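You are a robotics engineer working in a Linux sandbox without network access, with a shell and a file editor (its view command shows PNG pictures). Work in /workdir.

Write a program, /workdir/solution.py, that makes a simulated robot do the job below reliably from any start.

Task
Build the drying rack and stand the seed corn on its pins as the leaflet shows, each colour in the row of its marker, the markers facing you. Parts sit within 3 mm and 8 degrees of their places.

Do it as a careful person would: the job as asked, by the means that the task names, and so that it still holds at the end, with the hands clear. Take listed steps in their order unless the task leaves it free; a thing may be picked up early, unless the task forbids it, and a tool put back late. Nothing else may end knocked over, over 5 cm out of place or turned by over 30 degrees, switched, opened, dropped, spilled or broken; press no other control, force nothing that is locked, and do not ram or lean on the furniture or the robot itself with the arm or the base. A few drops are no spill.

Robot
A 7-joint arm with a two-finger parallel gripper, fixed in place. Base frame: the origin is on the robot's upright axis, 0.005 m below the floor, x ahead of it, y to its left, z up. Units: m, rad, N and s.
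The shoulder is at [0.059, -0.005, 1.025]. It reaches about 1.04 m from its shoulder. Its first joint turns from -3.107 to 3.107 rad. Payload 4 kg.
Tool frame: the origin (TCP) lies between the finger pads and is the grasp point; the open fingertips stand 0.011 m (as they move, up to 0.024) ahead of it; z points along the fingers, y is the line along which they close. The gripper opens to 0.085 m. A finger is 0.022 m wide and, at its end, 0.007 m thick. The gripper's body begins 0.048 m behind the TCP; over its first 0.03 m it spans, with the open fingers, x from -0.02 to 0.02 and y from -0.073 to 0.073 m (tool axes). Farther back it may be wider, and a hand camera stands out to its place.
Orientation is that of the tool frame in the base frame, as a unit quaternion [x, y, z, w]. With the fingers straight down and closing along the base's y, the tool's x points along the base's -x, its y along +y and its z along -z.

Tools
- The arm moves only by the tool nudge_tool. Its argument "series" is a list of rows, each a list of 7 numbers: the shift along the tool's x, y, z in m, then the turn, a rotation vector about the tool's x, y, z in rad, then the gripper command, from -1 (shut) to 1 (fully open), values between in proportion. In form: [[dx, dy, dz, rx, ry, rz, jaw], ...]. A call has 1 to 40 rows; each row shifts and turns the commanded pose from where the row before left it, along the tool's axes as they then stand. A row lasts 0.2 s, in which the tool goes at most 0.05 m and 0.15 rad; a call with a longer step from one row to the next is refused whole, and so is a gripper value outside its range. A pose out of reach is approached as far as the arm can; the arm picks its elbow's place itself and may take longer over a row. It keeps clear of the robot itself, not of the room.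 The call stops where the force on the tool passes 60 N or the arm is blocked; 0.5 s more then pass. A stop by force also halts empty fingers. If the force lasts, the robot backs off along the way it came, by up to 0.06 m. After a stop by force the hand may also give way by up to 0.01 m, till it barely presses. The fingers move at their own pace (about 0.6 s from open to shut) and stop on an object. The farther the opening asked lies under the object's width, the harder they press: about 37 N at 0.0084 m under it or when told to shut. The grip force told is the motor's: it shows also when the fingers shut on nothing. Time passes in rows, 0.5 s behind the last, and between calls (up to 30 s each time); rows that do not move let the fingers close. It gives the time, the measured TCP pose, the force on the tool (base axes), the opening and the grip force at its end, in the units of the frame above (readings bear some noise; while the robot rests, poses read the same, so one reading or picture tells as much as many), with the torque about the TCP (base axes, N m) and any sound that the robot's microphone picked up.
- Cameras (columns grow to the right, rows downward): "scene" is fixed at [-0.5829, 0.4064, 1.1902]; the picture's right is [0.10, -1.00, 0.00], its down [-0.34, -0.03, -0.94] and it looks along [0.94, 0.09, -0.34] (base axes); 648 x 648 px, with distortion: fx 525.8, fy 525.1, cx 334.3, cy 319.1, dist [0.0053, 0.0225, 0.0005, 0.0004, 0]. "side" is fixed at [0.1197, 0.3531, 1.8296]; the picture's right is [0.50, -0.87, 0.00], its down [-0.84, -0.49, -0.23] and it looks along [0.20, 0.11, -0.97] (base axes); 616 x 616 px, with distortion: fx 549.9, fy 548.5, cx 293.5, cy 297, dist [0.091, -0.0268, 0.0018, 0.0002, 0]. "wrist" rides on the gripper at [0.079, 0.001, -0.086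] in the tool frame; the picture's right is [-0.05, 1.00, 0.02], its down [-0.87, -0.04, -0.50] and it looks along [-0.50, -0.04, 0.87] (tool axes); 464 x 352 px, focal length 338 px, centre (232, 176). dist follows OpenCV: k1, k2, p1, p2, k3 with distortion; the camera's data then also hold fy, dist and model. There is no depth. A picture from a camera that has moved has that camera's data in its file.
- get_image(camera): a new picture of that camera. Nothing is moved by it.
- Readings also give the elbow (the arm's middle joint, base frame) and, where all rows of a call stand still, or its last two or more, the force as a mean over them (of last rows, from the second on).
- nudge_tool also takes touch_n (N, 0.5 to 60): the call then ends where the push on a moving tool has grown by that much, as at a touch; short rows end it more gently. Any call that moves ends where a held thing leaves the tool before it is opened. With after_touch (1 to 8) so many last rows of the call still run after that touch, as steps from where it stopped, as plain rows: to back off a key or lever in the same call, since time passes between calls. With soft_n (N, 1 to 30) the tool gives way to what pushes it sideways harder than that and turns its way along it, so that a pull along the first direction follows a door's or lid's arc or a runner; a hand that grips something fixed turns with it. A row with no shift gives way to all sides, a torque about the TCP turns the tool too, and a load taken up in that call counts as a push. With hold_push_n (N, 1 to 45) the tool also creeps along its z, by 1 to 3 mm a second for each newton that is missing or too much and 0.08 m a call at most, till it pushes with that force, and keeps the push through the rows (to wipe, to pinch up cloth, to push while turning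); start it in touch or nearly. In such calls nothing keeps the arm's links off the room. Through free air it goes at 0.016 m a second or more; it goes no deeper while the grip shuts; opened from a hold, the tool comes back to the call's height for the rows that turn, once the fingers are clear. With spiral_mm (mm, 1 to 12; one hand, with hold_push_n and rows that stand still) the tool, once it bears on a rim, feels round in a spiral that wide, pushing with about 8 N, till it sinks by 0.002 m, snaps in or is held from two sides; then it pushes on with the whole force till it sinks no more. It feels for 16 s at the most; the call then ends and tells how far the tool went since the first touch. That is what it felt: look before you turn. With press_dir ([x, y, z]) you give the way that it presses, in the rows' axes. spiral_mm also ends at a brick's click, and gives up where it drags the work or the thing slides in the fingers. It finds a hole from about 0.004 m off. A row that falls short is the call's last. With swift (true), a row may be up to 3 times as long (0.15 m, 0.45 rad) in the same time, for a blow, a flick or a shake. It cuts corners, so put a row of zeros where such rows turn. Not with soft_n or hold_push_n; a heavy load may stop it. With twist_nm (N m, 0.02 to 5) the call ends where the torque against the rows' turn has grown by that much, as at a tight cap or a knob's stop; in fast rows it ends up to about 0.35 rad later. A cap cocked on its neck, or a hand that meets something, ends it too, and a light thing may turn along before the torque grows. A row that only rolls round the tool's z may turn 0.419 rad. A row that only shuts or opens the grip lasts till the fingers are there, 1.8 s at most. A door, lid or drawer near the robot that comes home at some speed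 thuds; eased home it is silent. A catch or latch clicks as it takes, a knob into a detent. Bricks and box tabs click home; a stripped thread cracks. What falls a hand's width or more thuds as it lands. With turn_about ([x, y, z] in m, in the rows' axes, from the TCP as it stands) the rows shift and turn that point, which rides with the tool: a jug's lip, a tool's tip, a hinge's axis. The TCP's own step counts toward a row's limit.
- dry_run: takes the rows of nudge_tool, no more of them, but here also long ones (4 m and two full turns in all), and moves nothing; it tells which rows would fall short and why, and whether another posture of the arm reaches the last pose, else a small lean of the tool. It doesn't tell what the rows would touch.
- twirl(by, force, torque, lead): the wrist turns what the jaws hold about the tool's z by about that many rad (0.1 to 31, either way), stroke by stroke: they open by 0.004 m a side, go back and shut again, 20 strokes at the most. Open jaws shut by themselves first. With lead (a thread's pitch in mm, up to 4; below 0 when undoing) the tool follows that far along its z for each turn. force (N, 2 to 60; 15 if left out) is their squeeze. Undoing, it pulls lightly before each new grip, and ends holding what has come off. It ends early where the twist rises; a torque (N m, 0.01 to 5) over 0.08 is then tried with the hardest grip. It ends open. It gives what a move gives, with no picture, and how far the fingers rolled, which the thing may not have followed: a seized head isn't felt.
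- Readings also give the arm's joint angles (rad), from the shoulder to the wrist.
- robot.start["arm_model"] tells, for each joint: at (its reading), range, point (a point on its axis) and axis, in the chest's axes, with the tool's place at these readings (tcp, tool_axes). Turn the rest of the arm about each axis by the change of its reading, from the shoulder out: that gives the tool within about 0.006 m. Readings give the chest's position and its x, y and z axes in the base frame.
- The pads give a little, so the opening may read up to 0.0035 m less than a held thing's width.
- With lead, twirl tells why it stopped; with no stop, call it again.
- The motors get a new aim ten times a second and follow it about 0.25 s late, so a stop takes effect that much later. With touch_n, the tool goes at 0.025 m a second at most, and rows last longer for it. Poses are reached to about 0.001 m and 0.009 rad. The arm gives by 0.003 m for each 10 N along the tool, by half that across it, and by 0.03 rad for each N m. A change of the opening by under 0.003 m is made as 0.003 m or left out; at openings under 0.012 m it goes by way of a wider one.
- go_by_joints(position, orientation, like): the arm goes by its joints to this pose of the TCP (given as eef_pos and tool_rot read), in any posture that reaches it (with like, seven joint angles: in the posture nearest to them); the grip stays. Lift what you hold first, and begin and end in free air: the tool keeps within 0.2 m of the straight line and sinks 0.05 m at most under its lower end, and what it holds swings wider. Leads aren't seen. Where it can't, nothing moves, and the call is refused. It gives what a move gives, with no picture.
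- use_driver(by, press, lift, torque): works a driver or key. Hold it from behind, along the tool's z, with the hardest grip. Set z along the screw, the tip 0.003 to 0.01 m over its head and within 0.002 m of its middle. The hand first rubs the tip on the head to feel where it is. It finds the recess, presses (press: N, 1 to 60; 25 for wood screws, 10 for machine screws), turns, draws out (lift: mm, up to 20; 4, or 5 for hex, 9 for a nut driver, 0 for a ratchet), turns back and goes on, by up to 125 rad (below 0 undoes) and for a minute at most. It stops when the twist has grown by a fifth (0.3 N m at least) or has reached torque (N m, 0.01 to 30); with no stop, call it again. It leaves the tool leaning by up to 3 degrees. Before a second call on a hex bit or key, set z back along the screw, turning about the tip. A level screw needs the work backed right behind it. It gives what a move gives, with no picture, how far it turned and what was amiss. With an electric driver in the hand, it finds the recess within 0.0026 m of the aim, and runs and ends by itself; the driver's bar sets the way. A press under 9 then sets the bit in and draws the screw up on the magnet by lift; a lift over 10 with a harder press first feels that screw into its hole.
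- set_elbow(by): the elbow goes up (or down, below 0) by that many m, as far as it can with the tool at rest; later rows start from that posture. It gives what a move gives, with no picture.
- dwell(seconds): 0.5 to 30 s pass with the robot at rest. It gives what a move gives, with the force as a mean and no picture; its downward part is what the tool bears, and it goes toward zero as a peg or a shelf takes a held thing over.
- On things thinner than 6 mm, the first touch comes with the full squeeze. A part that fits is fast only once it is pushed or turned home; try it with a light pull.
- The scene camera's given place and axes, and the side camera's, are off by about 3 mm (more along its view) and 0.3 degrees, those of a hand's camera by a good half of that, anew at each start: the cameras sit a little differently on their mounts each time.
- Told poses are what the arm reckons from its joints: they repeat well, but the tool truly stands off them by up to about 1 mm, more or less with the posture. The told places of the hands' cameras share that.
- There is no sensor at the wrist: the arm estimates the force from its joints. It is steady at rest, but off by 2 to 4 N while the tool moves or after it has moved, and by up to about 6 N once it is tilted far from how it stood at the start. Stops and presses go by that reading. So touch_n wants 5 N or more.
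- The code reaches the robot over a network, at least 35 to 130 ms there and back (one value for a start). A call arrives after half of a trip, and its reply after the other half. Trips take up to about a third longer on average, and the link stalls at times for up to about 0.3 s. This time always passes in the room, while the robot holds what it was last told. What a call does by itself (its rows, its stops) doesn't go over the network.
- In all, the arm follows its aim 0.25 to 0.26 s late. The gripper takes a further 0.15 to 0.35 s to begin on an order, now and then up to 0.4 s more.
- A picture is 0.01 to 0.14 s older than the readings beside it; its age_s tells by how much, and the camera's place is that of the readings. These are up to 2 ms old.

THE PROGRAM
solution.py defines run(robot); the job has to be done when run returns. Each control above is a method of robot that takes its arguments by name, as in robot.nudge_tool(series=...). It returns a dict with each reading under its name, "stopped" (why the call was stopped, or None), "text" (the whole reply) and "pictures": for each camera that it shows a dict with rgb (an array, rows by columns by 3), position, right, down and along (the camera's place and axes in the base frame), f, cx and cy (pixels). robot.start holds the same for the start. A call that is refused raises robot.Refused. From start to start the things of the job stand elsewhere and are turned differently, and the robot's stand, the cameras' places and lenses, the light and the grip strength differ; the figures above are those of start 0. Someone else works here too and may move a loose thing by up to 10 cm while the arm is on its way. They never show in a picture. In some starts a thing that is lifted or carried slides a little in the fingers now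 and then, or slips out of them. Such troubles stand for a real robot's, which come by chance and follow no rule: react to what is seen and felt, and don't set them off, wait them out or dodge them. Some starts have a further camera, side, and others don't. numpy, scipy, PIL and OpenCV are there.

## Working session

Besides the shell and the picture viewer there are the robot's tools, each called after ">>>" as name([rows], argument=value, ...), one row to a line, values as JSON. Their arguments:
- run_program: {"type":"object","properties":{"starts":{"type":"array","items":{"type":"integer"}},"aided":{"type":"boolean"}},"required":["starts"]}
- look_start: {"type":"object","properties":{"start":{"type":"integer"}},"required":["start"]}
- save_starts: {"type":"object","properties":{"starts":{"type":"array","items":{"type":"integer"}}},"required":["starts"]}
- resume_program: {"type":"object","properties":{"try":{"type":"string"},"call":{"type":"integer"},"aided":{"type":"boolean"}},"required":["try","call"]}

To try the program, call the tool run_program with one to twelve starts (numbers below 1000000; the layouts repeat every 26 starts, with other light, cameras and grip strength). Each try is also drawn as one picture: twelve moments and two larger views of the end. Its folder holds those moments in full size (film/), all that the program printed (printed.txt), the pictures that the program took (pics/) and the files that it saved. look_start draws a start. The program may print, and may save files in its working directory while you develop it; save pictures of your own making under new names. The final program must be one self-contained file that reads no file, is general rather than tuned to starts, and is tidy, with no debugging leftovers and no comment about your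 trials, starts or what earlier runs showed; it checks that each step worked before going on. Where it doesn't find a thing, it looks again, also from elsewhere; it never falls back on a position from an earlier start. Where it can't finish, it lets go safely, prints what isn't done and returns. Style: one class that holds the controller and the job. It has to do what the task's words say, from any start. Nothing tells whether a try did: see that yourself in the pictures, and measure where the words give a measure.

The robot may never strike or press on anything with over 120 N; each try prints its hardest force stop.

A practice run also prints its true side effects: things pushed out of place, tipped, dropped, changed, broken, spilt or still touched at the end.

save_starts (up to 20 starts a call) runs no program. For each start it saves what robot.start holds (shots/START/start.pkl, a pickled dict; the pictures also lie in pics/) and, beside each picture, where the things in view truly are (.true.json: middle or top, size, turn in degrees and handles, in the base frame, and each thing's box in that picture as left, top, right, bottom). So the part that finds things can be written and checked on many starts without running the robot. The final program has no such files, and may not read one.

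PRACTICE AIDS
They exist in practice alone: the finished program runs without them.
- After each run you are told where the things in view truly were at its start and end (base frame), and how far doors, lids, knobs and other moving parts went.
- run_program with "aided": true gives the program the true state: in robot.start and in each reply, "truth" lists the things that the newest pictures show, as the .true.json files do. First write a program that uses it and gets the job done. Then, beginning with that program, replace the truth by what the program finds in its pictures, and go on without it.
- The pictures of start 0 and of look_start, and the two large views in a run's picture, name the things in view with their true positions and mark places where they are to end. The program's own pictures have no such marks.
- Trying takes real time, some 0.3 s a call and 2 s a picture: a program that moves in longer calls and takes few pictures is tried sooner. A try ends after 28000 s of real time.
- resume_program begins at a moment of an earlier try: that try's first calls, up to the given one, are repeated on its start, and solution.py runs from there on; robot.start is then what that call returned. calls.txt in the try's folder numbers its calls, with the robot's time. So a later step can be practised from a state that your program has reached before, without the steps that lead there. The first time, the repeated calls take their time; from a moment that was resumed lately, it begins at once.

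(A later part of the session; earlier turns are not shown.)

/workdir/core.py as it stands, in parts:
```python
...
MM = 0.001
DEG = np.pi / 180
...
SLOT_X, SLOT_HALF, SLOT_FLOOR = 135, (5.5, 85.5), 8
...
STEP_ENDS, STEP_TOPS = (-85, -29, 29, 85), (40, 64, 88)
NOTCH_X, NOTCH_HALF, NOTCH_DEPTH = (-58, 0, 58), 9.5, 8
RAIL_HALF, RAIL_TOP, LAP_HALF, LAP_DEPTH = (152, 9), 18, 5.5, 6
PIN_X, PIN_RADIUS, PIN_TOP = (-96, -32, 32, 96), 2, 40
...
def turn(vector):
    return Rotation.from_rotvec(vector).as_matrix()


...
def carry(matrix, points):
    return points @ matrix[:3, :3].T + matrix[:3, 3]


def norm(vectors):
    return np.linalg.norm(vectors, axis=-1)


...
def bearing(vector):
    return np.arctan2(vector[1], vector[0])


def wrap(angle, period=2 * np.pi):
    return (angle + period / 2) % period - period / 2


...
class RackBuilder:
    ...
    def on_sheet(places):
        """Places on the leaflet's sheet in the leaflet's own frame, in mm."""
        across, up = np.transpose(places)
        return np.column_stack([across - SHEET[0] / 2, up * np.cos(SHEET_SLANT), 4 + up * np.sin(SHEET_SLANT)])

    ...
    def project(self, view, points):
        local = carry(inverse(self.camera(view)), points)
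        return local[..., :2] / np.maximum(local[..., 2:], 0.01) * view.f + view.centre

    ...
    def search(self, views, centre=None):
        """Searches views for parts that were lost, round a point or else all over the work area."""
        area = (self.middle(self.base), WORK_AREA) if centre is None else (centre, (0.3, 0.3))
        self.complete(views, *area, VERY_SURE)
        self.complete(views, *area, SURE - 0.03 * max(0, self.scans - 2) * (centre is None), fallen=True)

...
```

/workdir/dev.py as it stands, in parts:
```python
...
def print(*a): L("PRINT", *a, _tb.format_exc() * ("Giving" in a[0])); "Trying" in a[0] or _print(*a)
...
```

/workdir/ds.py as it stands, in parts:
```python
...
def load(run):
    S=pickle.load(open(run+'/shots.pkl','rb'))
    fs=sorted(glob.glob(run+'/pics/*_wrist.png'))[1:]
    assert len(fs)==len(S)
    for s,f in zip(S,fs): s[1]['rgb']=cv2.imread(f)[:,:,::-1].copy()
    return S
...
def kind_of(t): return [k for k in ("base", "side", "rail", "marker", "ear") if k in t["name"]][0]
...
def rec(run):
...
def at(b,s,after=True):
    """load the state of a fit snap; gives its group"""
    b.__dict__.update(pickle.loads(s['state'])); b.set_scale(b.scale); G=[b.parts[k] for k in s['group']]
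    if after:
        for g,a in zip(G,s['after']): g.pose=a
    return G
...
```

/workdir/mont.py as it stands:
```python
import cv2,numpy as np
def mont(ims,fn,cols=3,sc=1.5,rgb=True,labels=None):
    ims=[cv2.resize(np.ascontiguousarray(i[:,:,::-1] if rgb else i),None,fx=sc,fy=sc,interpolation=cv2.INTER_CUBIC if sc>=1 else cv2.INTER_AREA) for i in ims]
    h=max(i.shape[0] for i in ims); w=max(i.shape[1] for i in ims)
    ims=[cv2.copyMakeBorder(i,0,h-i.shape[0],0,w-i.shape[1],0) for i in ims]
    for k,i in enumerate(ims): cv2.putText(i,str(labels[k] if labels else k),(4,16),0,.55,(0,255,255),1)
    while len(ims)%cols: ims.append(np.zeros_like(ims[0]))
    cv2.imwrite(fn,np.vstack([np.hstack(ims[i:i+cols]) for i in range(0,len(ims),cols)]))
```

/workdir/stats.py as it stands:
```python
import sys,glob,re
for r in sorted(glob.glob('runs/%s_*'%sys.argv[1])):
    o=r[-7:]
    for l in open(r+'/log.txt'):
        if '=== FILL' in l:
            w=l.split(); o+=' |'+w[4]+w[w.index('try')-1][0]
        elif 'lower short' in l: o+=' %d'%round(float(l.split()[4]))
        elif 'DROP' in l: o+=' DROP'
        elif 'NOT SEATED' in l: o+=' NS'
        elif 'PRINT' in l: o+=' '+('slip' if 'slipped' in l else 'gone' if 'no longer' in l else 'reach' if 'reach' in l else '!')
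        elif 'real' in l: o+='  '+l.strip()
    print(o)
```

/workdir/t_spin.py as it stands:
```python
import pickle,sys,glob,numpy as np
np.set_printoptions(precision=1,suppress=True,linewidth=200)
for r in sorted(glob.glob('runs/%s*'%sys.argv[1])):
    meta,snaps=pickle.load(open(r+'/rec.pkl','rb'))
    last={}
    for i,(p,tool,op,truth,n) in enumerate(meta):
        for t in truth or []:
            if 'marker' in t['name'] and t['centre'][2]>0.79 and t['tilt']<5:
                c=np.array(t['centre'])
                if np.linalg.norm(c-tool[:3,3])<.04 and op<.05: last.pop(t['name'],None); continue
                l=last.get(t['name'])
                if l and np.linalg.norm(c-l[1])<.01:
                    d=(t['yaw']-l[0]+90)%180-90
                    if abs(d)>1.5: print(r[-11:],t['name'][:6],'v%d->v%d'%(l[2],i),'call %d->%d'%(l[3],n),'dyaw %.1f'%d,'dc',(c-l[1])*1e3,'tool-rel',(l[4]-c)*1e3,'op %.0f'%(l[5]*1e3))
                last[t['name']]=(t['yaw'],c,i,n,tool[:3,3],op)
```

>>> run_program(starts=[72,73,74,75,76,77,78,79,80,81,82,83], aided=true)

```text
start 72: the program ran to its end; ended at 1124 s after 713 calls; force stops 0; side effects: none; picture: runs/021_start72/film.png
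truly, at the start (base frame, m): drying rack base middle [0.254, 0.535, 0.755], turned -58.0 degrees; stepped side middle [-0.084, 0.717, 0.795], turned 156.0 degrees; stepped side middle [-0.047, 0.7, 0.795], turned 156.0 degrees; pin rail middle [-0.015, 0.687, 0.772], turned -114.0 degrees; red name marker middle [0.437, 0.126, 0.77], turned 85.0 degrees; red corn ear middle [0.491, 0.181, 0.79], turned -67.0 degrees; red corn ear middle [0.414, 0.38, 0.798], turned 149.0 degrees; red corn ear middle [0.371, 0.167, 0.79], turned -113.0 degrees; pin rail middle [0.027, 0.667, 0.772], turned -114.0 degrees; yellow name marker middle [0.399, 0.252, 0.777], turned -148.0 degrees; yellow corn ear middle [0.454, 0.427, 0.798], turned 48.0 degrees; yellow corn ear middle [0.46, 0.341, 0.798], turned -72.0 degrees; yellow corn ear middle [0.495, 0.252, 0.798], turned 34.0 degrees; pin rail middle [0.073, 0.659, 0.772], turned -116.0 degrees; blue name marker middle [0.295, 0.244, 0.77], turned -37.0 degrees; blue corn ear middle [0.528, 0.463, 0.79], turned 62.0 degrees
truly, at the end (base frame, m): drying rack base middle [0.254, 0.53, 0.755], turned -16.0 degrees; stepped side middle [0.133, 0.565, 0.795], turned -16.0 degrees; stepped side middle [0.375, 0.495, 0.795], turned -16.0 degrees; pin rail middle [0.269, 0.582, 0.841], turned -16.0 degrees; red name marker middle [0.154, 0.503, 0.818], turned -16.0 degrees; red corn ear middle [0.268, 0.469, 0.839], turned -48.0 degrees; red corn ear middle [0.211, 0.487, 0.839], turned -147.0 degrees; red corn ear middle [0.326, 0.453, 0.839], turned -122.0 degrees; pin rail middle [0.239, 0.478, 0.796], turned 164.0 degrees; yellow name marker middle [0.168, 0.555, 0.841], turned 164.0 degrees; yellow corn ear middle [0.339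, 0.506, 0.861], turned 158.0 degrees; yellow corn ear middle [0.225, 0.538, 0.861], turned -8.0 degrees; yellow corn ear middle [0.282, 0.523, 0.861], turned 22.0 degrees; pin rail middle [0.254, 0.53, 0.819], turned 164.0 degrees; blue name marker middle [0.184, 0.607, 0.863], turned 167.0 degrees; blue corn ear middle [0.298, 0.574, 0.883], turned 66.0 degrees
The rack is built and filled.

start 73: the program ran to its end; ended at 1041 s after 659 calls; force stops 0; side effects: none; picture: runs/021_start73/film.png
truly, at the start (base frame, m): drying rack base middle [0.591, 0.226, 0.747], turned -174.0 degrees; stepped side middle [0.546, 0.606, 0.788], turned 96.0 degrees; stepped side middle [0.551, 0.565, 0.788], turned 96.0 degrees; pin rail middle [0.555, 0.523, 0.765], turned -174.0 degrees; blue name marker middle [0.517, 0.022, 0.763], turned -3.0 degrees; blue corn ear middle [0.831, -0.029, 0.783], turned -154.0 degrees; blue corn ear middle [0.501, -0.205, 0.783], turned 134.0 degrees; blue corn ear middle [0.505, -0.033, 0.791], turned 138.0 degrees; pin rail middle [0.553, 0.484, 0.765], turned -170.0 degrees; yellow name marker middle [0.583, -0.073, 0.77], turned -74.0 degrees; yellow corn ear middle [0.737, 0.025, 0.791], turned -138.0 degrees; yellow corn ear middle [0.564, -0.12, 0.791], turned -89.0 degrees; yellow corn ear middle [0.625, -0.158, 0.791], turned -94.0 degrees; pin rail middle [0.601, 0.424, 0.765], turned 179.0 degrees; red name marker middle [0.48, -0.108, 0.763], turned -111.0 degrees; red corn ear middle [0.566, -0.201, 0.783], turned -163.0 degrees
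truly, at the end (base frame, m): drying rack base middle [0.592, 0.221, 0.747], turned 110.0 degrees; stepped side middle [0.548, 0.341, 0.788], turned -70.0 degrees; stepped side middle [0.636, 0.101, 0.788], turned -70.0 degrees; pin rail middle [0.644, 0.24, 0.835], turned -70.0 degrees; blue name marker middle [0.51, 0.286, 0.812], turned -70.0 degrees; blue corn ear middle [0.572, 0.115, 0.833], turned -81.0 degrees; blue corn ear middle [0.53, 0.23, 0.833], turned -169.0 degrees; blue corn ear middle [0.551, 0.172, 0.833], turned -104.0 degrees; pin rail middle [0.592, 0.221, 0.812], turned 110.0 degrees; yellow name marker middle [0.56, 0.306, 0.835], turned -69.0 degrees; yellow corn ear middle [0.623, 0.135, 0.855], turned -140.0 degrees; yellow corn ear middle [0.602, 0.192, 0.855], turned 86.0 degrees; yellow corn ear middle [0.581, 0.25, 0.855], turned -37.0 degrees; pin rail middle [0.541, 0.201, 0.79], turned 110.0 degrees; red name marker middle [0.612, 0.325, 0.857], turned 110.0 degrees; red corn ear middle [0.654, 0.211, 0.878], turned -135.0 degrees
The rack is built and filled.

start 74: the program ran to its end; ended at 1117 s after 695 calls; force stops 0; side effects: none; picture: runs/021_start74/film.png
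truly, at the start (base frame, m): drying rack base middle [0.496, 0.287, 0.751], turned -63.0 degrees; stepped side middle [0.306, 0.634, 0.792], turned 129.0 degrees; stepped side middle [0.332, 0.602, 0.792], turned 129.0 degrees; pin rail middle [0.363, 0.563, 0.769], turned -143.0 degrees; red name marker middle [0.536, -0.041, 0.767], turned 17.0 degrees; red corn ear middle [0.79, 0.026, 0.796], turned 32.0 degrees; red corn ear middle [0.65, 0.149, 0.796], turned -2.0 degrees; red corn ear middle [0.591, -0.04, 0.796], turned -17.0 degrees; pin rail middle [0.398, 0.535, 0.769], turned -140.0 degrees; yellow name marker middle [0.565, -0.104, 0.767], turned -51.0 degrees; yellow corn ear middle [0.673, 0.278, 0.788], turned 152.0 degrees; yellow corn ear middle [0.677, 0.091, 0.796], turned 125.0 degrees; yellow corn ear middle [0.683, 0.009, 0.796], turned 74.0 degrees; pin rail middle [0.419, 0.505, 0.769], turned -142.0 degrees; blue name marker middle [0.584, 0.102, 0.774], turned -148.0 degrees; blue corn ear middle [0.767, 0.093, 0.796], turned -132.0 degrees
truly, at the end (base frame, m): drying rack base middle [0.495, 0.288, 0.751], turned -63.0 degrees; stepped side middle [0.554, 0.171, 0.792], turned -63.0 degrees; stepped side middle [0.436, 0.405, 0.792], turned -63.0 degrees; pin rail middle [0.445, 0.263, 0.794], turned 117.0 degrees; red name marker middle [0.404, 0.347, 0.817], turned -60.0 degrees; red corn ear middle [0.487, 0.18, 0.838], turned 101.0 degrees; red corn ear middle [0.458, 0.236, 0.838], turned 114.0 degrees; red corn ear middle [0.431, 0.292, 0.838], turned 40.0 degrees; pin rail middle [0.546, 0.314, 0.841], turned 117.0 degrees; yellow name marker middle [0.453, 0.372, 0.84], turned 117.0 degrees; yellow corn ear middle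 [0.509, 0.261, 0.862], turned 130.0 degrees; yellow corn ear middle [0.537, 0.206, 0.862], turned 161.0 degrees; yellow corn ear middle [0.481, 0.317, 0.862], turned 129.0 degrees; pin rail middle [0.495, 0.289, 0.818], turned 117.0 degrees; blue name marker middle [0.503, 0.396, 0.864], turned 117.0 degrees; blue corn ear middle [0.588, 0.231, 0.885], turned -3.0 degrees
The rack is built and filled.

start 75: the program ran to its end; ended at 1020 s after 650 calls; force stops 0; side effects: none; picture: runs/021_start75/film.png
truly, at the start (base frame, m): drying rack base middle [0.253, 0.554, 0.741], turned -120.0 degrees; stepped side middle [-0.043, 0.739, 0.782], turned 142.0 degrees; stepped side middle [-0.011, 0.713, 0.782], turned 142.0 degrees; pin rail middle [0.021, 0.693, 0.759], turned -126.0 degrees; blue name marker middle [0.352, 0.3, 0.757], turned -127.0 degrees; blue corn ear middle [0.604, 0.484, 0.778], turned -21.0 degrees; blue corn ear middle [0.637, 0.354, 0.785], turned 174.0 degrees; blue corn ear middle [0.446, 0.374, 0.785], turned 129.0 degrees; pin rail middle [0.056, 0.67, 0.759], turned -129.0 degrees; yellow name marker middle [0.445, 0.273, 0.765], turned -119.0 degrees; yellow corn ear middle [0.536, 0.461, 0.785], turned -46.0 degrees; yellow corn ear middle [0.664, 0.442, 0.778], turned 93.0 degrees; yellow corn ear middle [0.538, 0.329, 0.785], turned -5.0 degrees; pin rail middle [0.088, 0.643, 0.759], turned -126.0 degrees; red name marker middle [0.587, 0.26, 0.757], turned -17.0 degrees; red corn ear middle [0.427, 0.203, 0.778], turned 154.0 degrees
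truly, at the end (base frame, m): drying rack base middle [0.277, 0.529, 0.741], turned 160.0 degrees; stepped side middle [0.156, 0.572, 0.782], turned -20.0 degrees; stepped side middle [0.398, 0.485, 0.782], turned -20.0 degrees; pin rail middle [0.296, 0.581, 0.83], turned 160.0 degrees; blue name marker middle [0.173, 0.508, 0.806], turned 160.0 degrees; blue corn ear middle [0.345, 0.446, 0.827], turned 53.0 degrees; blue corn ear middle [0.287, 0.466, 0.827], turned -171.0 degrees; blue corn ear middle [0.23, 0.486, 0.827], turned -172.0 degrees; pin rail middle [0.277, 0.529, 0.807], turned 160.0 degrees; yellow name marker middle [0.19, 0.559, 0.829], turned 160.0 degrees; yellow corn ear middle [0.305, 0.518, 0.85], turned -2.0 degrees; yellow corn ear middle [0.363, 0.497, 0.85], turned 152.0 degrees; yellow corn ear middle [0.248, 0.539, 0.85], turned 55.0 degrees; pin rail middle [0.258, 0.477, 0.784], turned 160.0 degrees; red name marker middle [0.211, 0.611, 0.852], turned -20.0 degrees; red corn ear middle [0.267, 0.592, 0.873], turned 153.0 degrees
The rack is built and filled.

start 76: the program ran to its end; ended at 985 s after 581 calls; force stops 0; side effects: none; picture: runs/021_start76/film.png
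truly, at the start (base frame, m): drying rack base middle [0.286, 0.447, 0.751], turned 145.0 degrees; stepped side middle [-0.028, 0.652, 0.792], turned 142.0 degrees; stepped side middle [0.004, 0.627, 0.792], turned 142.0 degrees; pin rail middle [0.038, 0.601, 0.769], turned -128.0 degrees; blue name marker middle [0.428, 0.18, 0.767], turned 141.0 degrees; blue corn ear middle [0.629, 0.401, 0.787], turned -98.0 degrees; blue corn ear middle [0.69, 0.297, 0.787], turned -159.0 degrees; blue corn ear middle [0.471, 0.312, 0.795], turned 77.0 degrees; pin rail middle [0.065, 0.582, 0.769], turned -129.0 degrees; yellow name marker middle [0.649, 0.227, 0.767], turned -42.0 degrees; yellow corn ear middle [0.467, 0.519, 0.787], turned 1.0 degrees; yellow corn ear middle [0.563, 0.186, 0.795], turned 143.0 degrees; yellow corn ear middle [0.586, 0.27, 0.795], turned 40.0 degrees; pin rail middle [0.092, 0.543, 0.769], turned -128.0 degrees; red name marker middle [0.525, 0.133, 0.767], turned 150.0 degrees; red corn ear middle [0.681, 0.378, 0.787], turned 157.0 degrees
truly, at the end (base frame, m): drying rack base middle [0.285, 0.446, 0.751], turned 145.0 degrees; stepped side middle [0.18, 0.519, 0.792], turned -35.0 degrees; stepped side middle [0.389, 0.374, 0.792], turned -35.0 degrees; pin rail middle [0.316, 0.492, 0.839], turned 145.0 degrees; blue name marker middle [0.179, 0.454, 0.816], turned -35.0 degrees; blue corn ear middle [0.329, 0.349, 0.836], turned -90.0 degrees; blue corn ear middle [0.279, 0.385, 0.836], turned -123.0 degrees; blue corn ear middle [0.229, 0.419, 0.836], turned 130.0 degrees; pin rail middle [0.285, 0.447, 0.816], turned -35.0 degrees; yellow name marker middle [0.211, 0.499, 0.838], turned 145.0 degrees; yellow corn ear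 middle [0.359, 0.395, 0.859], turned 9.0 degrees; yellow corn ear middle [0.261, 0.465, 0.859], turned -167.0 degrees; yellow corn ear middle [0.31, 0.43, 0.859], turned 168.0 degrees; pin rail middle [0.254, 0.402, 0.793], turned 145.0 degrees; red name marker middle [0.242, 0.544, 0.861], turned 145.0 degrees; red corn ear middle [0.39, 0.44, 0.882], turned 150.0 degrees
The rack is built and filled.

start 77: the program ran to its end; ended at 1120 s after 649 calls; force stops 0; side effects: none; picture: runs/021_start77/film.png
truly, at the start (base frame, m): drying rack base middle [0.364, 0.352, 0.751], turned -49.0 degrees; stepped side middle [0.134, 0.681, 0.792], turned 144.0 degrees; stepped side middle [0.167, 0.657, 0.792], turned 144.0 degrees; pin rail middle [0.208, 0.632, 0.769], turned -125.0 degrees; blue name marker middle [0.366, 0.122, 0.767], turned -167.0 degrees; blue corn ear middle [0.614, 0.193, 0.795], turned 73.0 degrees; blue corn ear middle [0.725, 0.175, 0.788], turned -104.0 degrees; blue corn ear middle [0.485, 0.142, 0.795], turned -139.0 degrees; pin rail middle [0.239, 0.618, 0.769], turned -126.0 degrees; yellow name marker middle [0.669, 0.113, 0.774], turned 1.0 degrees; yellow corn ear middle [0.568, 0.232, 0.795], turned -158.0 degrees; yellow corn ear middle [0.447, 0.004, 0.788], turned -88.0 degrees; yellow corn ear middle [0.608, 0.081, 0.795], turned -56.0 degrees; pin rail middle [0.266, 0.584, 0.769], turned -126.0 degrees; red name marker middle [0.493, -0.06, 0.767], turned -4.0 degrees; red corn ear middle [0.411, 0.058, 0.788], turned -121.0 degrees
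truly, at the end (base frame, m): drying rack base middle [0.364, 0.353, 0.751], turned -49.0 degrees; stepped side middle [0.448, 0.257, 0.792], turned -49.0 degrees; stepped side middle [0.281, 0.449, 0.792], turned -49.0 degrees; pin rail middle [0.406, 0.389, 0.839], turned 131.0 degrees; blue name marker middle [0.264, 0.384, 0.816], turned 131.0 degrees; blue corn ear middle [0.343, 0.293, 0.837], turned -160.0 degrees; blue corn ear middle [0.383, 0.248, 0.837], turned -80.0 degrees; blue corn ear middle [0.304, 0.339, 0.837], turned -88.0 degrees; pin rail middle [0.364, 0.353, 0.816], turned 131.0 degrees; yellow name marker middle [0.305, 0.422, 0.838], turned -49.0 degrees; yellow corn ear middle [0.345, 0.376, 0.859], turned -105.0 degrees; yellow corn ear middle [0.384, 0.331, 0.859], turned -50.0 degrees; yellow corn ear middle [0.423, 0.285, 0.859], turned -79.0 degrees; pin rail middle [0.323, 0.317, 0.794], turned 131.0 degrees; red name marker middle [0.347, 0.457, 0.861], turned -50.0 degrees; red corn ear middle [0.464, 0.321, 0.882], turned -128.0 degrees
The rack is built and filled.

start 78: the program ran to its end; ended at 1161 s after 747 calls; force stops 0; side effects: none; picture: runs/021_start78/film.png
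truly, at the start (base frame, m): drying rack base middle [0.312, 0.536, 0.753], turned -129.0 degrees; stepped side middle [0.038, 0.8, 0.795], turned 139.0 degrees; stepped side middle [0.069, 0.773, 0.795], turned 139.0 degrees; pin rail middle [0.104, 0.754, 0.772], turned -136.0 degrees; blue name marker middle [0.438, 0.328, 0.777], turned -72.0 degrees; blue corn ear middle [0.627, 0.378, 0.798], turned -32.0 degrees; blue corn ear middle [0.526, 0.16, 0.79], turned 2.0 degrees; blue corn ear middle [0.445, 0.377, 0.798], turned 4.0 degrees; pin rail middle [0.134, 0.718, 0.772], turned -131.0 degrees; yellow name marker middle [0.507, 0.311, 0.777], turned 17.0 degrees; yellow corn ear middle [0.534, 0.496, 0.79], turned 177.0 degrees; yellow corn ear middle [0.665, 0.266, 0.76], turned 8.0 degrees; yellow corn ear middle [0.49, 0.255, 0.798], turned -11.0 degrees; pin rail middle [0.174, 0.698, 0.772], turned -127.0 degrees; red name marker middle [0.597, 0.306, 0.777], turned 175.0 degrees; red corn ear middle [0.452, 0.204, 0.79], turned -19.0 degrees
truly, at the end (base frame, m): drying rack base middle [0.309, 0.519, 0.753], turned 150.0 degrees; stepped side middle [0.197, 0.585, 0.795], turned -30.0 degrees; stepped side middle [0.421, 0.454, 0.795], turned -30.0 degrees; pin rail middle [0.309, 0.519, 0.82], turned -30.0 degrees; blue name marker middle [0.202, 0.517, 0.819], turned 150.0 degrees; blue corn ear middle [0.36, 0.425, 0.84], turned 23.0 degrees; blue corn ear middle [0.308, 0.456, 0.84], turned -1.0 degrees; blue corn ear middle [0.254, 0.486, 0.84], turned 58.0 degrees; pin rail middle [0.337, 0.568, 0.843], turned -30.0 degrees; yellow name marker middle [0.229, 0.566, 0.842], turned -30.0 degrees; yellow corn ear middle [0.335, 0.504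, 0.863], turned -68.0 degrees; yellow corn ear middle [0.388, 0.473, 0.863], turned -156.0 degrees; yellow corn ear middle [0.282, 0.534, 0.863], turned 45.0 degrees; pin rail middle [0.281, 0.471, 0.797], turned -30.0 degrees; red name marker middle [0.258, 0.614, 0.865], turned -30.0 degrees; red corn ear middle [0.363, 0.553, 0.886], turned 156.0 degrees
The rack is built and filled.

start 79: the program ran to its end; ended at 1056 s after 637 calls; force stops 0; side effects: none; picture: runs/021_start79/film.png
truly, at the start (base frame, m): drying rack base middle [0.445, 0.316, 0.757], turned -54.0 degrees; stepped side middle [0.172, 0.605, 0.799], turned 129.0 degrees; stepped side middle [0.199, 0.572, 0.799], turned 129.0 degrees; pin rail middle [0.232, 0.534, 0.775], turned -142.0 degrees; blue name marker middle [0.498, 0.095, 0.781], turned 13.0 degrees; blue corn ear middle [0.815, 0.187, 0.794], turned -165.0 degrees; blue corn ear middle [0.604, 0.013, 0.802], turned -115.0 degrees; blue corn ear middle [0.566, 0.126, 0.802], turned 115.0 degrees; pin rail middle [0.258, 0.495, 0.775], turned 41.0 degrees; yellow name marker middle [0.529, 0.038, 0.781], turned 130.0 degrees; yellow corn ear middle [0.612, 0.361, 0.794], turned -30.0 degrees; yellow corn ear middle [0.693, 0.122, 0.802], turned 6.0 degrees; yellow corn ear middle [0.63, 0.075, 0.802], turned 141.0 degrees; pin rail middle [0.281, 0.463, 0.775], turned -140.0 degrees; red name marker middle [0.8, 0.083, 0.773], turned -66.0 degrees; red corn ear middle [0.583, -0.086, 0.794], turned -171.0 degrees
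truly, at the end (base frame, m): drying rack base middle [0.443, 0.317, 0.757], turned -55.0 degrees; stepped side middle [0.52, 0.209, 0.799], turned -55.0 degrees; stepped side middle [0.368, 0.424, 0.799], turned -55.0 degrees; pin rail middle [0.398, 0.284, 0.801], turned 125.0 degrees; blue name marker middle [0.343, 0.36, 0.823], turned -55.0 degrees; blue corn ear middle [0.452, 0.207, 0.845], turned -85.0 degrees; blue corn ear middle [0.416, 0.259, 0.845], turned -87.0 degrees; blue corn ear middle [0.38, 0.31, 0.845], turned 171.0 degrees; pin rail middle [0.444, 0.317, 0.824], turned -55.0 degrees; yellow name marker middle [0.39, 0.393, 0.847], turned -55.0 degrees; yellow corn ear middle [0.498, 0.24, 0.868], turned 100.0 degrees; yellow corn ear middle [0.462, 0.292, 0.868], turned -14.0 degrees; yellow corn ear middle [0.426, 0.343, 0.868], turned 121.0 degrees; pin rail middle [0.49, 0.35, 0.847], turned 125.0 degrees; red name marker middle [0.436, 0.426, 0.87], turned -54.0 degrees; red corn ear middle [0.544, 0.274, 0.892], turned -175.0 degrees
The rack is built and filled.

start 80: the program ran to its end; ended at 1192 s after 702 calls; force stops 0; side effects: none; picture: runs/021_start80/film.png
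truly, at the start (base frame, m): drying rack base middle [0.36, 0.476, 0.758], turned 83.0 degrees; stepped side middle [0.008, 0.715, 0.798], turned 145.0 degrees; stepped side middle [0.043, 0.695, 0.798], turned 145.0 degrees; pin rail middle [0.077, 0.678, 0.776], turned -127.0 degrees; red name marker middle [0.592, 0.22, 0.781], turned 71.0 degrees; red corn ear middle [0.675, 0.349, 0.801], turned 111.0 degrees; red corn ear middle [0.547, 0.399, 0.801], turned 35.0 degrees; red corn ear middle [0.745, 0.429, 0.794], turned -145.0 degrees; pin rail middle [0.115, 0.649, 0.776], turned -125.0 degrees; yellow name marker middle [0.56, 0.165, 0.773], turned -60.0 degrees; yellow corn ear middle [0.62, 0.51, 0.794], turned 58.0 degrees; yellow corn ear middle [0.594, 0.312, 0.801], turned -88.0 degrees; yellow corn ear middle [0.662, 0.258, 0.794], turned 17.0 degrees; pin rail middle [0.144, 0.625, 0.776], turned -125.0 degrees; blue name marker middle [0.453, 0.246, 0.773], turned 12.0 degrees; blue corn ear middle [0.72, 0.498, 0.764], turned 141.0 degrees
truly, at the end (base frame, m): drying rack base middle [0.355, 0.483, 0.758], turned 149.0 degrees; stepped side middle [0.247, 0.55, 0.798], turned -31.0 degrees; stepped side middle [0.463, 0.418, 0.798], turned -31.0 degrees; pin rail middle [0.327, 0.437, 0.8], turned 148.0 degrees; red name marker middle [0.25, 0.484, 0.822], turned -31.0 degrees; red corn ear middle [0.404, 0.39, 0.842], turned 157.0 degrees; red corn ear middle [0.302, 0.454, 0.842], turned 96.0 degrees; red corn ear middle [0.353, 0.422, 0.842], turned 140.0 degrees; pin rail middle [0.355, 0.483, 0.822], turned 148.0 degrees; yellow name marker middle [0.279, 0.531, 0.844], turned 149.0 degrees; yellow corn ear middle [0.432, 0.436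, 0.865], turned 119.0 degrees; yellow corn ear middle [0.33, 0.5, 0.865], turned -27.0 degrees; yellow corn ear middle [0.381, 0.467, 0.865], turned 93.0 degrees; pin rail middle [0.383, 0.53, 0.845], turned 149.0 degrees; blue name marker middle [0.306, 0.577, 0.867], turned -31.0 degrees; blue corn ear middle [0.459, 0.484, 0.887], turned -159.0 degrees
The rack is built and filled.

start 81: the program ran to its end; ended at 979 s after 605 calls; force stops 0; side effects: none; picture: runs/021_start81/film.png
truly, at the start (base frame, m): drying rack base middle [0.418, 0.443, 0.749], turned -53.0 degrees; stepped side middle [0.161, 0.733, 0.791], turned 125.0 degrees; stepped side middle [0.185, 0.699, 0.791], turned 125.0 degrees; pin rail middle [0.216, 0.658, 0.767], turned -142.0 degrees; blue name marker middle [0.423, 0.194, 0.773], turned -41.0 degrees; blue corn ear middle [0.692, 0.312, 0.786], turned -149.0 degrees; blue corn ear middle [0.623, 0.158, 0.794], turned -98.0 degrees; blue corn ear middle [0.464, 0.242, 0.794], turned -147.0 degrees; pin rail middle [0.238, 0.629, 0.767], turned 37.0 degrees; yellow name marker middle [0.429, 0.113, 0.765], turned 109.0 degrees; yellow corn ear middle [0.631, 0.402, 0.786], turned 138.0 degrees; yellow corn ear middle [0.684, 0.118, 0.786], turned 144.0 degrees; yellow corn ear middle [0.701, 0.193, 0.794], turned 119.0 degrees; pin rail middle [0.258, 0.594, 0.767], turned -145.0 degrees; red name marker middle [0.569, 0.037, 0.765], turned -40.0 degrees; red corn ear middle [0.511, 0.149, 0.794], turned -171.0 degrees
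truly, at the end (base frame, m): drying rack base middle [0.417, 0.442, 0.749], turned -53.0 degrees; stepped side middle [0.338, 0.548, 0.791], turned -53.0 degrees; stepped side middle [0.495, 0.335, 0.791], turned -53.0 degrees; pin rail middle [0.462, 0.475, 0.84], turned 127.0 degrees; blue name marker middle [0.315, 0.483, 0.816], turned -53.0 degrees; blue corn ear middle [0.426, 0.331, 0.837], turned -105.0 degrees; blue corn ear middle [0.388, 0.382, 0.837], turned -53.0 degrees; blue corn ear middle [0.351, 0.433, 0.837], turned -101.0 degrees; pin rail middle [0.416, 0.442, 0.816], turned -53.0 degrees; yellow name marker middle [0.359, 0.518, 0.839], turned -52.0 degrees; yellow corn ear middle [0.471, 0.366, 0.861], turned 155.0 degrees; yellow corn ear middle [0.397, 0.467, 0.861], turned 130.0 degrees; yellow corn ear middle [0.434, 0.417, 0.861], turned -167.0 degrees; pin rail middle [0.371, 0.407, 0.793], turned 127.0 degrees; red name marker middle [0.405, 0.55, 0.863], turned 127.0 degrees; red corn ear middle [0.444, 0.5, 0.884], turned 23.0 degrees
The rack is built and filled.

start 82: the program ran to its end; ended at 1061 s after 652 calls; force stops 0; side effects: none; picture: runs/021_start82/film.png
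truly, at the start (base frame, m): drying rack base middle [0.383, 0.358, 0.752], turned -141.0 degrees; stepped side middle [0.14, 0.671, 0.793], turned 121.0 degrees; stepped side middle [0.161, 0.635, 0.793], turned 121.0 degrees; pin rail middle [0.178, 0.587, 0.77], turned -152.0 degrees; red name marker middle [0.697, 0.096, 0.768], turned -88.0 degrees; red corn ear middle [0.644, 0.091, 0.796], turned -178.0 degrees; red corn ear middle [0.552, 0.199, 0.796], turned -72.0 degrees; red corn ear middle [0.408, 0.061, 0.789], turned -124.0 degrees; pin rail middle [0.199, 0.562, 0.77], turned -153.0 degrees; yellow name marker middle [0.618, 0.032, 0.768], turned 112.0 degrees; yellow corn ear middle [0.561, 0.298, 0.789], turned -68.0 degrees; yellow corn ear middle [0.533, 0.089, 0.796], turned 100.0 degrees; yellow corn ear middle [0.764, 0.167, 0.789], turned 128.0 degrees; pin rail middle [0.23, 0.533, 0.77], turned -156.0 degrees; blue name marker middle [0.427, 0.11, 0.775], turned 129.0 degrees; blue corn ear middle [0.666, 0.2, 0.796], turned 46.0 degrees
truly, at the end (base frame, m): drying rack base middle [0.372, 0.362, 0.752], turned 139.0 degrees; stepped side middle [0.276, 0.448, 0.793], turned -41.0 degrees; stepped side middle [0.469, 0.276, 0.793], turned -41.0 degrees; pin rail middle [0.409, 0.404, 0.841], turned 138.0 degrees; red name marker middle [0.267, 0.381, 0.817], turned -41.0 degrees; red corn ear middle [0.312, 0.34, 0.838], turned -116.0 degrees; red corn ear middle [0.359, 0.3, 0.838], turned 64.0 degrees; red corn ear middle [0.403, 0.259, 0.838], turned -140.0 degrees; pin rail middle [0.373, 0.362, 0.818], turned 138.0 degrees; yellow name marker middle [0.304, 0.423, 0.84], turned -41.0 degrees; yellow corn ear middle [0.349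, 0.382, 0.861], turned -7.0 degrees; yellow corn ear middle [0.396, 0.342, 0.861], turned -125.0 degrees; yellow corn ear middle [0.442, 0.301, 0.861], turned -158.0 degrees; pin rail middle [0.335, 0.32, 0.795], turned 138.0 degrees; blue name marker middle [0.341, 0.464, 0.863], turned -41.0 degrees; blue corn ear middle [0.478, 0.343, 0.884], turned 46.0 degrees
The rack is built and filled.

start 83: the program ran to its end; ended at 1124 s after 731 calls; force stops 0; side effects: none; picture: runs/021_start83/film.png
truly, at the start (base frame, m): drying rack base middle [0.262, 0.541, 0.741], turned 63.0 degrees; stepped side middle [-0.052, 0.755, 0.781], turned 136.0 degrees; stepped side middle [-0.024, 0.727, 0.781], turned 136.0 degrees; pin rail middle [-0.001, 0.707, 0.759], turned -135.0 degrees; red name marker middle [0.408, 0.261, 0.756], turned -54.0 degrees; red corn ear middle [0.635, 0.357, 0.777], turned 65.0 degrees; red corn ear middle [0.501, 0.456, 0.784], turned -98.0 degrees; red corn ear middle [0.564, 0.384, 0.784], turned -101.0 degrees; pin rail middle [0.033, 0.675, 0.759], turned -137.0 degrees; yellow name marker middle [0.559, 0.248, 0.756], turned -5.0 degrees; yellow corn ear middle [0.516, 0.575, 0.777], turned -93.0 degrees; yellow corn ear middle [0.474, 0.354, 0.784], turned 138.0 degrees; yellow corn ear middle [0.501, 0.21, 0.777], turned 78.0 degrees; pin rail middle [0.07, 0.655, 0.759], turned -140.0 degrees; blue name marker middle [0.398, 0.33, 0.764], turned 10.0 degrees; blue corn ear middle [0.593, 0.461, 0.784], turned -170.0 degrees
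truly, at the end (base frame, m): drying rack base middle [0.24, 0.526, 0.741], turned 160.0 degrees; stepped side middle [0.123, 0.57, 0.781], turned -20.0 degrees; stepped side middle [0.358, 0.482, 0.781], turned -20.0 degrees; pin rail middle [0.222, 0.475, 0.783], turned 160.0 degrees; red name marker middle [0.138, 0.506, 0.804], turned 160.0 degrees; red corn ear middle [0.25, 0.465, 0.825], turned -170.0 degrees; red corn ear middle [0.305, 0.445, 0.825], turned 22.0 degrees; red corn ear middle [0.194, 0.486, 0.825], turned -37.0 degrees; pin rail middle [0.259, 0.577, 0.827], turned 160.0 degrees; yellow name marker middle [0.157, 0.556, 0.827], turned -20.0 degrees; yellow corn ear middle [0.323, 0.495, 0.847], turned -33.0 degrees; yellow corn ear middle [0.268, 0.515, 0.847], turned -118.0 degrees; yellow corn ear middle [0.212, 0.535, 0.847], turned 141.0 degrees; pin rail middle [0.24, 0.525, 0.805], turned 160.0 degrees; blue name marker middle [0.176, 0.608, 0.849], turned -20.0 degrees; blue corn ear middle [0.287, 0.566, 0.869], turned 130.0 degrees
The rack is built and filled.
```

```bash
cd /workdir; cp -r src src_021; python3 stats.py 021 | cut -c1-330; python3 t_spin.py 021
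```

```text
start72 |0s slip |0s 2 |1s 1 |2r slip |2r 1 |3r 1 |4r 0 |5m 0 |6m 2 |7m 1 |8e 0 |9e 2 |10e 2 |11e 1 |12e 2 |13e 1 |14e 1 |15e 2 |16e 2 !  713 1124s real 1342 cpu 101
start73 |0s 0 |1s -1 |2r 2 |3r 1 |4r 1 |5m 1 |6m 2 |7m 1 |8e 2 |9e 1 |10e 2 |11e 2 |12e 2 |13e 7 |14e 0 |15e 1 |16e 1 !  659 1041s real 1259 cpu 90
start74 |0s -1 NS |0s |1s 0 |2r 0 |3r 0 |4r -1 |5m 1 |6m 1 |7m 1 |8e 1 NS |7m NS 2 |9e 3 |10e 1 |11e 1 |12e 2 |13e 1 |14e 1 NS |7m NS 1 |15e 3 |16e 3 !  695 1117s real 1325 cpu 95
start75 |0s 0 |1s 0 |2r 0 |3r 1 |4r 0 |5m 1 |6m 1 |7m 2 |8e 1 |9e 2 |10e 1 |11e 3 |12e 1 |13e 1 |14e 1 |15e 2 |16e 2 !  650 1020s real 1253 cpu 98
start76 |0s -2 |1s -1 |2r 0 |3r 0 |4r 1 |5m 2 |6m 2 |7m 0 |8e 1 |9e 0 |10e 1 |11e 2 |12e 2 |13e 2 |14e 2 |15e 0 |16e 2 !  581 985s real 1213 cpu 90
start77 |0s 0 |1s -1 |2r 0 |3r 1 |4r 0 |5m 2 |6m 1 |7m 1 |8e 2 |9e 2 NS |7m NS 1 |10e 1 |11e 2 |12e 2 |13e 2 |14e 2 |15e 2 |16e 2 !  649 1120s real 1330 cpu 104
start78 |0s 0 |1s 0 |2r 0 |3r 1 |4r 1 |5m 2 |6m 0 |7m 3 |8e 0 |9e 1 |10e 1 |11e 2 |12e 2 NS |6m NS 3 |13e 1 |14e 1 |15e 2 NS |7m NS 2 |16e 2 !  747 1161s real 1392 cpu 92
start79 |0s 3 |1s 0 |2r 0 |3r 2 |4r 1 |5m 1 |6m 5 |7m 1 |8e 1 |9e 1 |10e 2 |11e 2 |12e 1 |13e 1 |14e 1 |15e 3 |16e slip |16e 3 !  637 1056s real 1237 cpu 97
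start80 |0s 0 |1s 0 |2r 1 |3r 1 |4r 1 |5m 2 |6m 2 |7m 2 |8e 0 |9e 1 |10e -1 |10e 0 |10e 1 |11e 1 |12e 3 |13e 2 |14e 2 |15e 2 |16e 1 !  702 1192s real 1431 cpu 137
start81 |0s 1 |1s -1 |2r 0 |3r 4 1 |4r 0 |5m 0 |6m 1 |7m 1 |8e 1 |9e 1 |10e 3 |11e 1 |12e 2 |13e 3 |14e 1 |15e 1 |16e 2 !  605 979s real 1166 cpu 97
start82 |0s -1 |1s 0 |2r 0 |3r 4 1 |4r 1 |5m 0 |6m 2 |7m 1 |8e 1 |9e 0 |10e 2 |11e 1 |12e 1 |13e 2 |14e 2 |15e 1 |16e 2 !  652 1061s real 1286 cpu 91
start83 |0s 0 |1s -1 NS NS |0s |1s |2r 4 1 |3r 0 |4r -1 |5m 3 |6m 2 |7m 1 |8e 0 |9e 1 |10e 1 |11e 2 |12e 2 |13e 2 |14e 2 |15e 3 |16e 2 !  731 1124s real 1353 cpu 98
021_start72 blue n v127->v128 call 466->475 dyaw 3.0 dc [1. 0. 0.] tool-rel [113.2 -31.7  77.7] op 29
021_start74 red na v94->v95 call 345->354 dyaw -13.0 dc [-1.  0.  0.] tool-rel [128.6  -4.7 124.2] op 30
021_start74 red na v155->v156 call 585->594 dyaw 11.0 dc [ 0. -1.  0.] tool-rel [ 28.1 -54.4  79. ] op 30
021_start74 red na v179->v180 call 684->693 dyaw 3.0 dc [2. 1. 0.] tool-rel [  81.5 -166.8   77.6] op 31
021_start77 blue n v98->v99 call 369->378 dyaw 14.0 dc [-1.  0.  0.] tool-rel [160.2 -17.8 122.9] op 29
021_start78 yellow v148->v149 call 538->547 dyaw 8.0 dc [-1.  1.  0.] tool-rel [107.4 -64.   78.2] op 30
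021_start78 blue n v179->v180 call 668->677 dyaw 7.0 dc [0. 0. 0.] tool-rel [106.  -63.2  77.3] op 30
```

View /workdir/runs/021_start75/film.png

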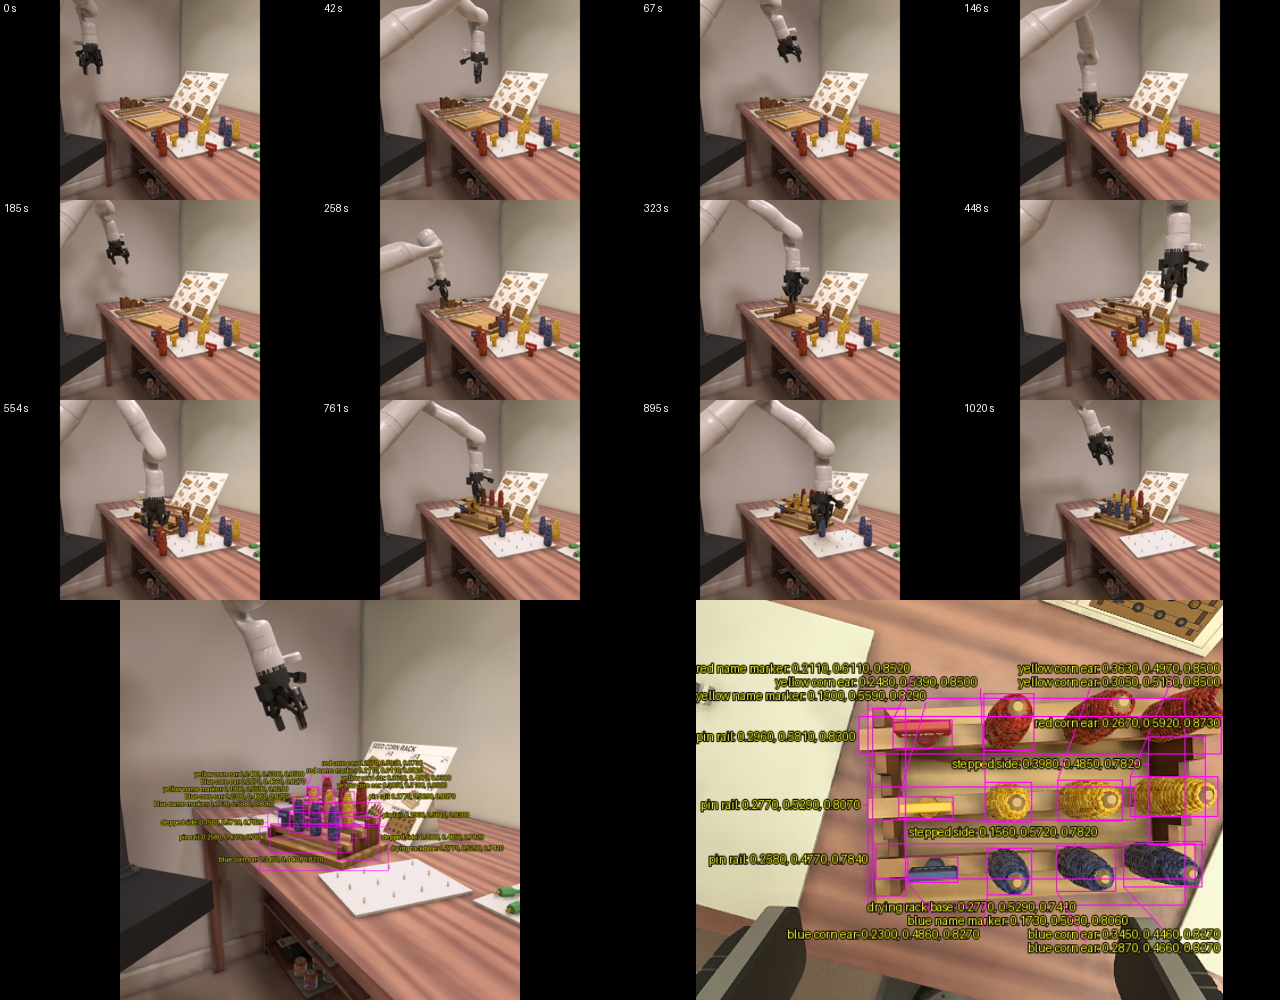

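```bash
cd /workdir && ls runs/021_start75 runs/021_start75/film; ls runs/021_start75/pics | tail -5; grep -h "NOT SEATED" runs/021_start74/log.txt runs/021_start83/log.txt | cut -c1-160; grep -A8 -m1 "NOT SEATED" runs/021_start83/log.txt | cut -c1-170
```

```text
runs/021_start75:
calls.txt
film
film.png
log.txt
pics
printed.txt
rec.pkl
solution.py
states.pkl

runs/021_start75/film:
00_0s.png
01_42s.png
02_67s.png
03_146s.png
04_185s.png
05_258s.png
06_323s.png
07_448s.png
08_554s.png
09_761s.png
10_895s.png
11_1020s.png
690_wrist.png
699_wrist.json
699_wrist.png
701_wrist.json
701_wrist.png
109 198s   seat side NOT SEATED [-0.1 -0.5 -2.8 | yaw -0.18 tilt 0.73] f#544 v37 0.88
356 587s   seat red marker NOT SEATED [-1.1 0.3 -0.9 | yaw -13.37 tilt 0.28] f#684 v96 0.88
363 594s   seat red marker NOT SEATED [-1.0 0.1 1.5 | yaw -12.79 tilt 0.57] f#688 v99 0.87
596 964s   seat red marker NOT SEATED [-0.1 0.2 2.1 | yaw 11.06 tilt 1.39] f#824 v157 0.91
603 972s   seat red marker NOT SEATED [-1.2 -0.1 -0.0 | yaw 10.15 tilt 1.19] f#834 v160 0.87
250 356s   seat side NOT SEATED [0.3 -1.8 -4.3 | yaw -0.17 tilt 0.53] f#577 v79 0.81
250 356s   seat side NOT SEATED [-0.2 1.4 -3.4 | yaw 0.21 tilt 0.72] f#578 v79 0.82
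250 356s   seat side NOT SEATED [0.3 -1.8 -4.3 | yaw -0.17 tilt 0.53] f#577 v79 0.81
250 356s   seat side NOT SEATED [-0.2 1.4 -3.4 | yaw 0.21 tilt 0.72] f#578 v79 0.82
250 356s === FILL 0 side try 2 s#17
257 362s   f#579 refit red ear v80 0.88 d [ 3.4 -1.4 -6.5] [-0.5  0.1  0. ] TRUE[ 1.5 -2.6 -6.2] t0
257 362s   f#580 refit red ear v80 0.78 d [-2.4  0.2 -0.6] [ 0.1 -0.1 -0. ] TRUE[ 0.6 -0.3  0. ] t0
257 362s   f#581 refit blue ear v80 0.83 d [ 1.2 -1.8 -5.1] [0.3 0.5 0. ] 
257 362s   f#582 refit blue ear v80 0.81 d [-0.5  0.4 -0.5] [ 0. -0.  0.] 
257 362s   f#583 refit side v80 0.82 d [-0.1 -0.6  2.6] [-0.2 -0.3  0.1] TRUE[ 0.4 -0.2 -2.4] t0
257 362s   f#584 refit blue marker v82 0.82 d [ 1.1 -4.7 -7. ] [-1.2 -1.3  0.5] TRUE[-3.2 -2.  -7.8] t0
```

```bash
cd /workdir && cat > verify.py <<'E'
"""offsets of the last truth (aided runs) from the nominal places on the base; frame from the sides/rails"""
from ds import *
import sys
for r in sorted(glob.glob('runs/%s_*'%sys.argv[1])):
    meta,_=pickle.load(open(r+'/rec.pkl','rb')); T=meta[-1][3]
    base=[t for t in T if 'base' in t['name']][0]; s=base['size'][0]/320; c=np.array(base['centre'])
    S=[np.array(t['centre']) for t in T if 'side' in t['name']]
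    yaw=base['yaw']*DEG
    if len(S)==2 and abs(wrap(bearing(S[0]-S[1])-yaw,np.pi))<.02: yaw=bearing(S[0]-S[1])
    R=turn(yaw*Z)
    if R[:,1]@c<0: R=turn((yaw+np.pi)*Z)
    worst={}
    for t in T:
        k=kind_of(t); p=(np.array(t['centre'])-c)@R/s+(0,0,9)
        if k=='base': continue
        lv=SLOT_FLOOR+np.array(STEP_TOPS)-NOTCH_DEPTH-LAP_DEPTH
        N={'side':[(x,0,52) for x in(-135,135)],'rail':[(0,y,z+20) for y,z in zip(NOTCH_X,lv)],'marker':[(-96,y,z+18+25.25) for y,z in zip(NOTCH_X,lv)],'ear':[(x,y,z+18+47.5) for x in PIN_X[1:] for y,z in zip(NOTCH_X,lv)]}[k]
        d=min((p-n for n in np.array(N)),key=norm)*s*1e3; a=max(t['tilt'],0 if k=='ear' else abs(wrap(t['yaw']-yaw/DEG,180)))
        w=worst.setdefault(k,[0,0,0]); w[0]=max(w[0],norm(d)); w[1]=max(w[1],a); w[2]+=1
    print(r[-7:],*['%s×%d %.1fmm %.0f°'%(k,w[2],w[0],w[1]) for k,w in sorted(worst.items())],sep='  ')
E
python3 verify.py 021
```

```text
start72  ear×7 1.6mm 0°  marker×3 1.0mm 3°  rail×3 0.9mm 0°  side×2 0.2mm 0°
start73  ear×7 1.5mm 0°  marker×3 2.0mm 1°  rail×3 1.3mm 0°  side×2 0.5mm 0°
start74  ear×7 1.9mm 0°  marker×3 1.7mm 3°  rail×3 1.0mm 0°  side×2 0.8mm 0°
start75  ear×7 1.4mm 0°  marker×3 1.7mm 0°  rail×3 0.5mm 0°  side×2 0.5mm 0°
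start76  ear×7 2.0mm 0°  marker×3 1.5mm 0°  rail×3 1.1mm 0°  side×2 1.0mm 0°
start77  ear×7 1.8mm 0°  marker×3 1.6mm 1°  rail×3 1.0mm 0°  side×2 0.9mm 0°
start78  ear×7 1.6mm 0°  marker×3 0.9mm 0°  rail×3 1.2mm 0°  side×2 1.0mm 0°
start79  ear×7 1.5mm 0°  marker×3 1.1mm 1°  rail×3 1.2mm 0°  side×2 1.1mm 0°
start80  ear×7 2.2mm 0°  marker×3 1.4mm 0°  rail×3 0.7mm 1°  side×2 1.1mm 0°
start81  ear×7 2.3mm 0°  marker×3 2.3mm 2°  rail×3 1.4mm 1°  side×2 0.8mm 1°
start82  ear×7 1.5mm 0°  marker×3 0.8mm 1°  rail×3 1.0mm 0°  side×2 0.6mm 1°
start83  ear×7 1.5mm 0°  marker×3 1.4mm 1°  rail×3 1.1mm 1°  side×2 0.7mm 1°
```

```bash
cd /workdir && export OMP_NUM_THREADS=1 && grep -h "leaflet (" runs/021_*/log.txt | cut -c1-120 && cat > t.py <<'E'
from ds import *
import re
out=[]
for r in ('021_start75','021_start79'):
    b,V,snaps=rec('runs/'+r); v=int(re.search(r'leaflet \(.* v(\d+)',open('runs/%s/log.txt'%r).read()).group(1))
    s=[s for s in snaps if s['who'][0]=='read_leaflet'][-1]; at(b,s)
    u,w=np.meshgrid(np.arange(0,420,.55),np.arange(300,0,-.55))
    px=b.project(V[v],carry(b.leaflet.pose,b.on_sheet(np.c_[u.ravel(),w.ravel()])*MM)).reshape(*u.shape,2).astype('f4')
    out.append(cv2.remap(V[v].raw.copy(),px,None,cv2.INTER_CUBIC))
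cv2.imwrite('v/a.png',np.hstack(out)[:,:,::-1])
E
python3 t.py
```

```text
61 122s leaflet (('red', 'yellow', 'blue'), ('blue', 'yellow', 'red')) v25
58 118s leaflet (('blue', 'yellow', 'red'), ('red', 'yellow', 'blue')) v25
63 131s leaflet (('red', 'yellow', 'blue'), ('blue', 'yellow', 'red')) v25
61 119s leaflet (('blue', 'yellow', 'red'), ('red', 'yellow', 'blue')) v25
58 120s leaflet (('blue', 'yellow', 'red'), ('red', 'yellow', 'blue')) v25
63 134s leaflet (('blue', 'yellow', 'red'), ('red', 'yellow', 'blue')) v25
58 110s leaflet (('blue', 'yellow', 'red'), ('red', 'yellow', 'blue')) v25
58 120s leaflet (('blue', 'yellow', 'red'), ('red', 'yellow', 'blue')) v25
61 126s leaflet (('red', 'yellow', 'blue'), ('blue', 'yellow', 'red')) v25
57 119s leaflet (('blue', 'yellow', 'red'), ('red', 'yellow', 'blue')) v25
63 132s leaflet (('red', 'yellow', 'blue'), ('blue', 'yellow', 'red')) v25
57 108s leaflet (('red', 'yellow', 'blue'), ('blue', 'yellow', 'red')) v25
```

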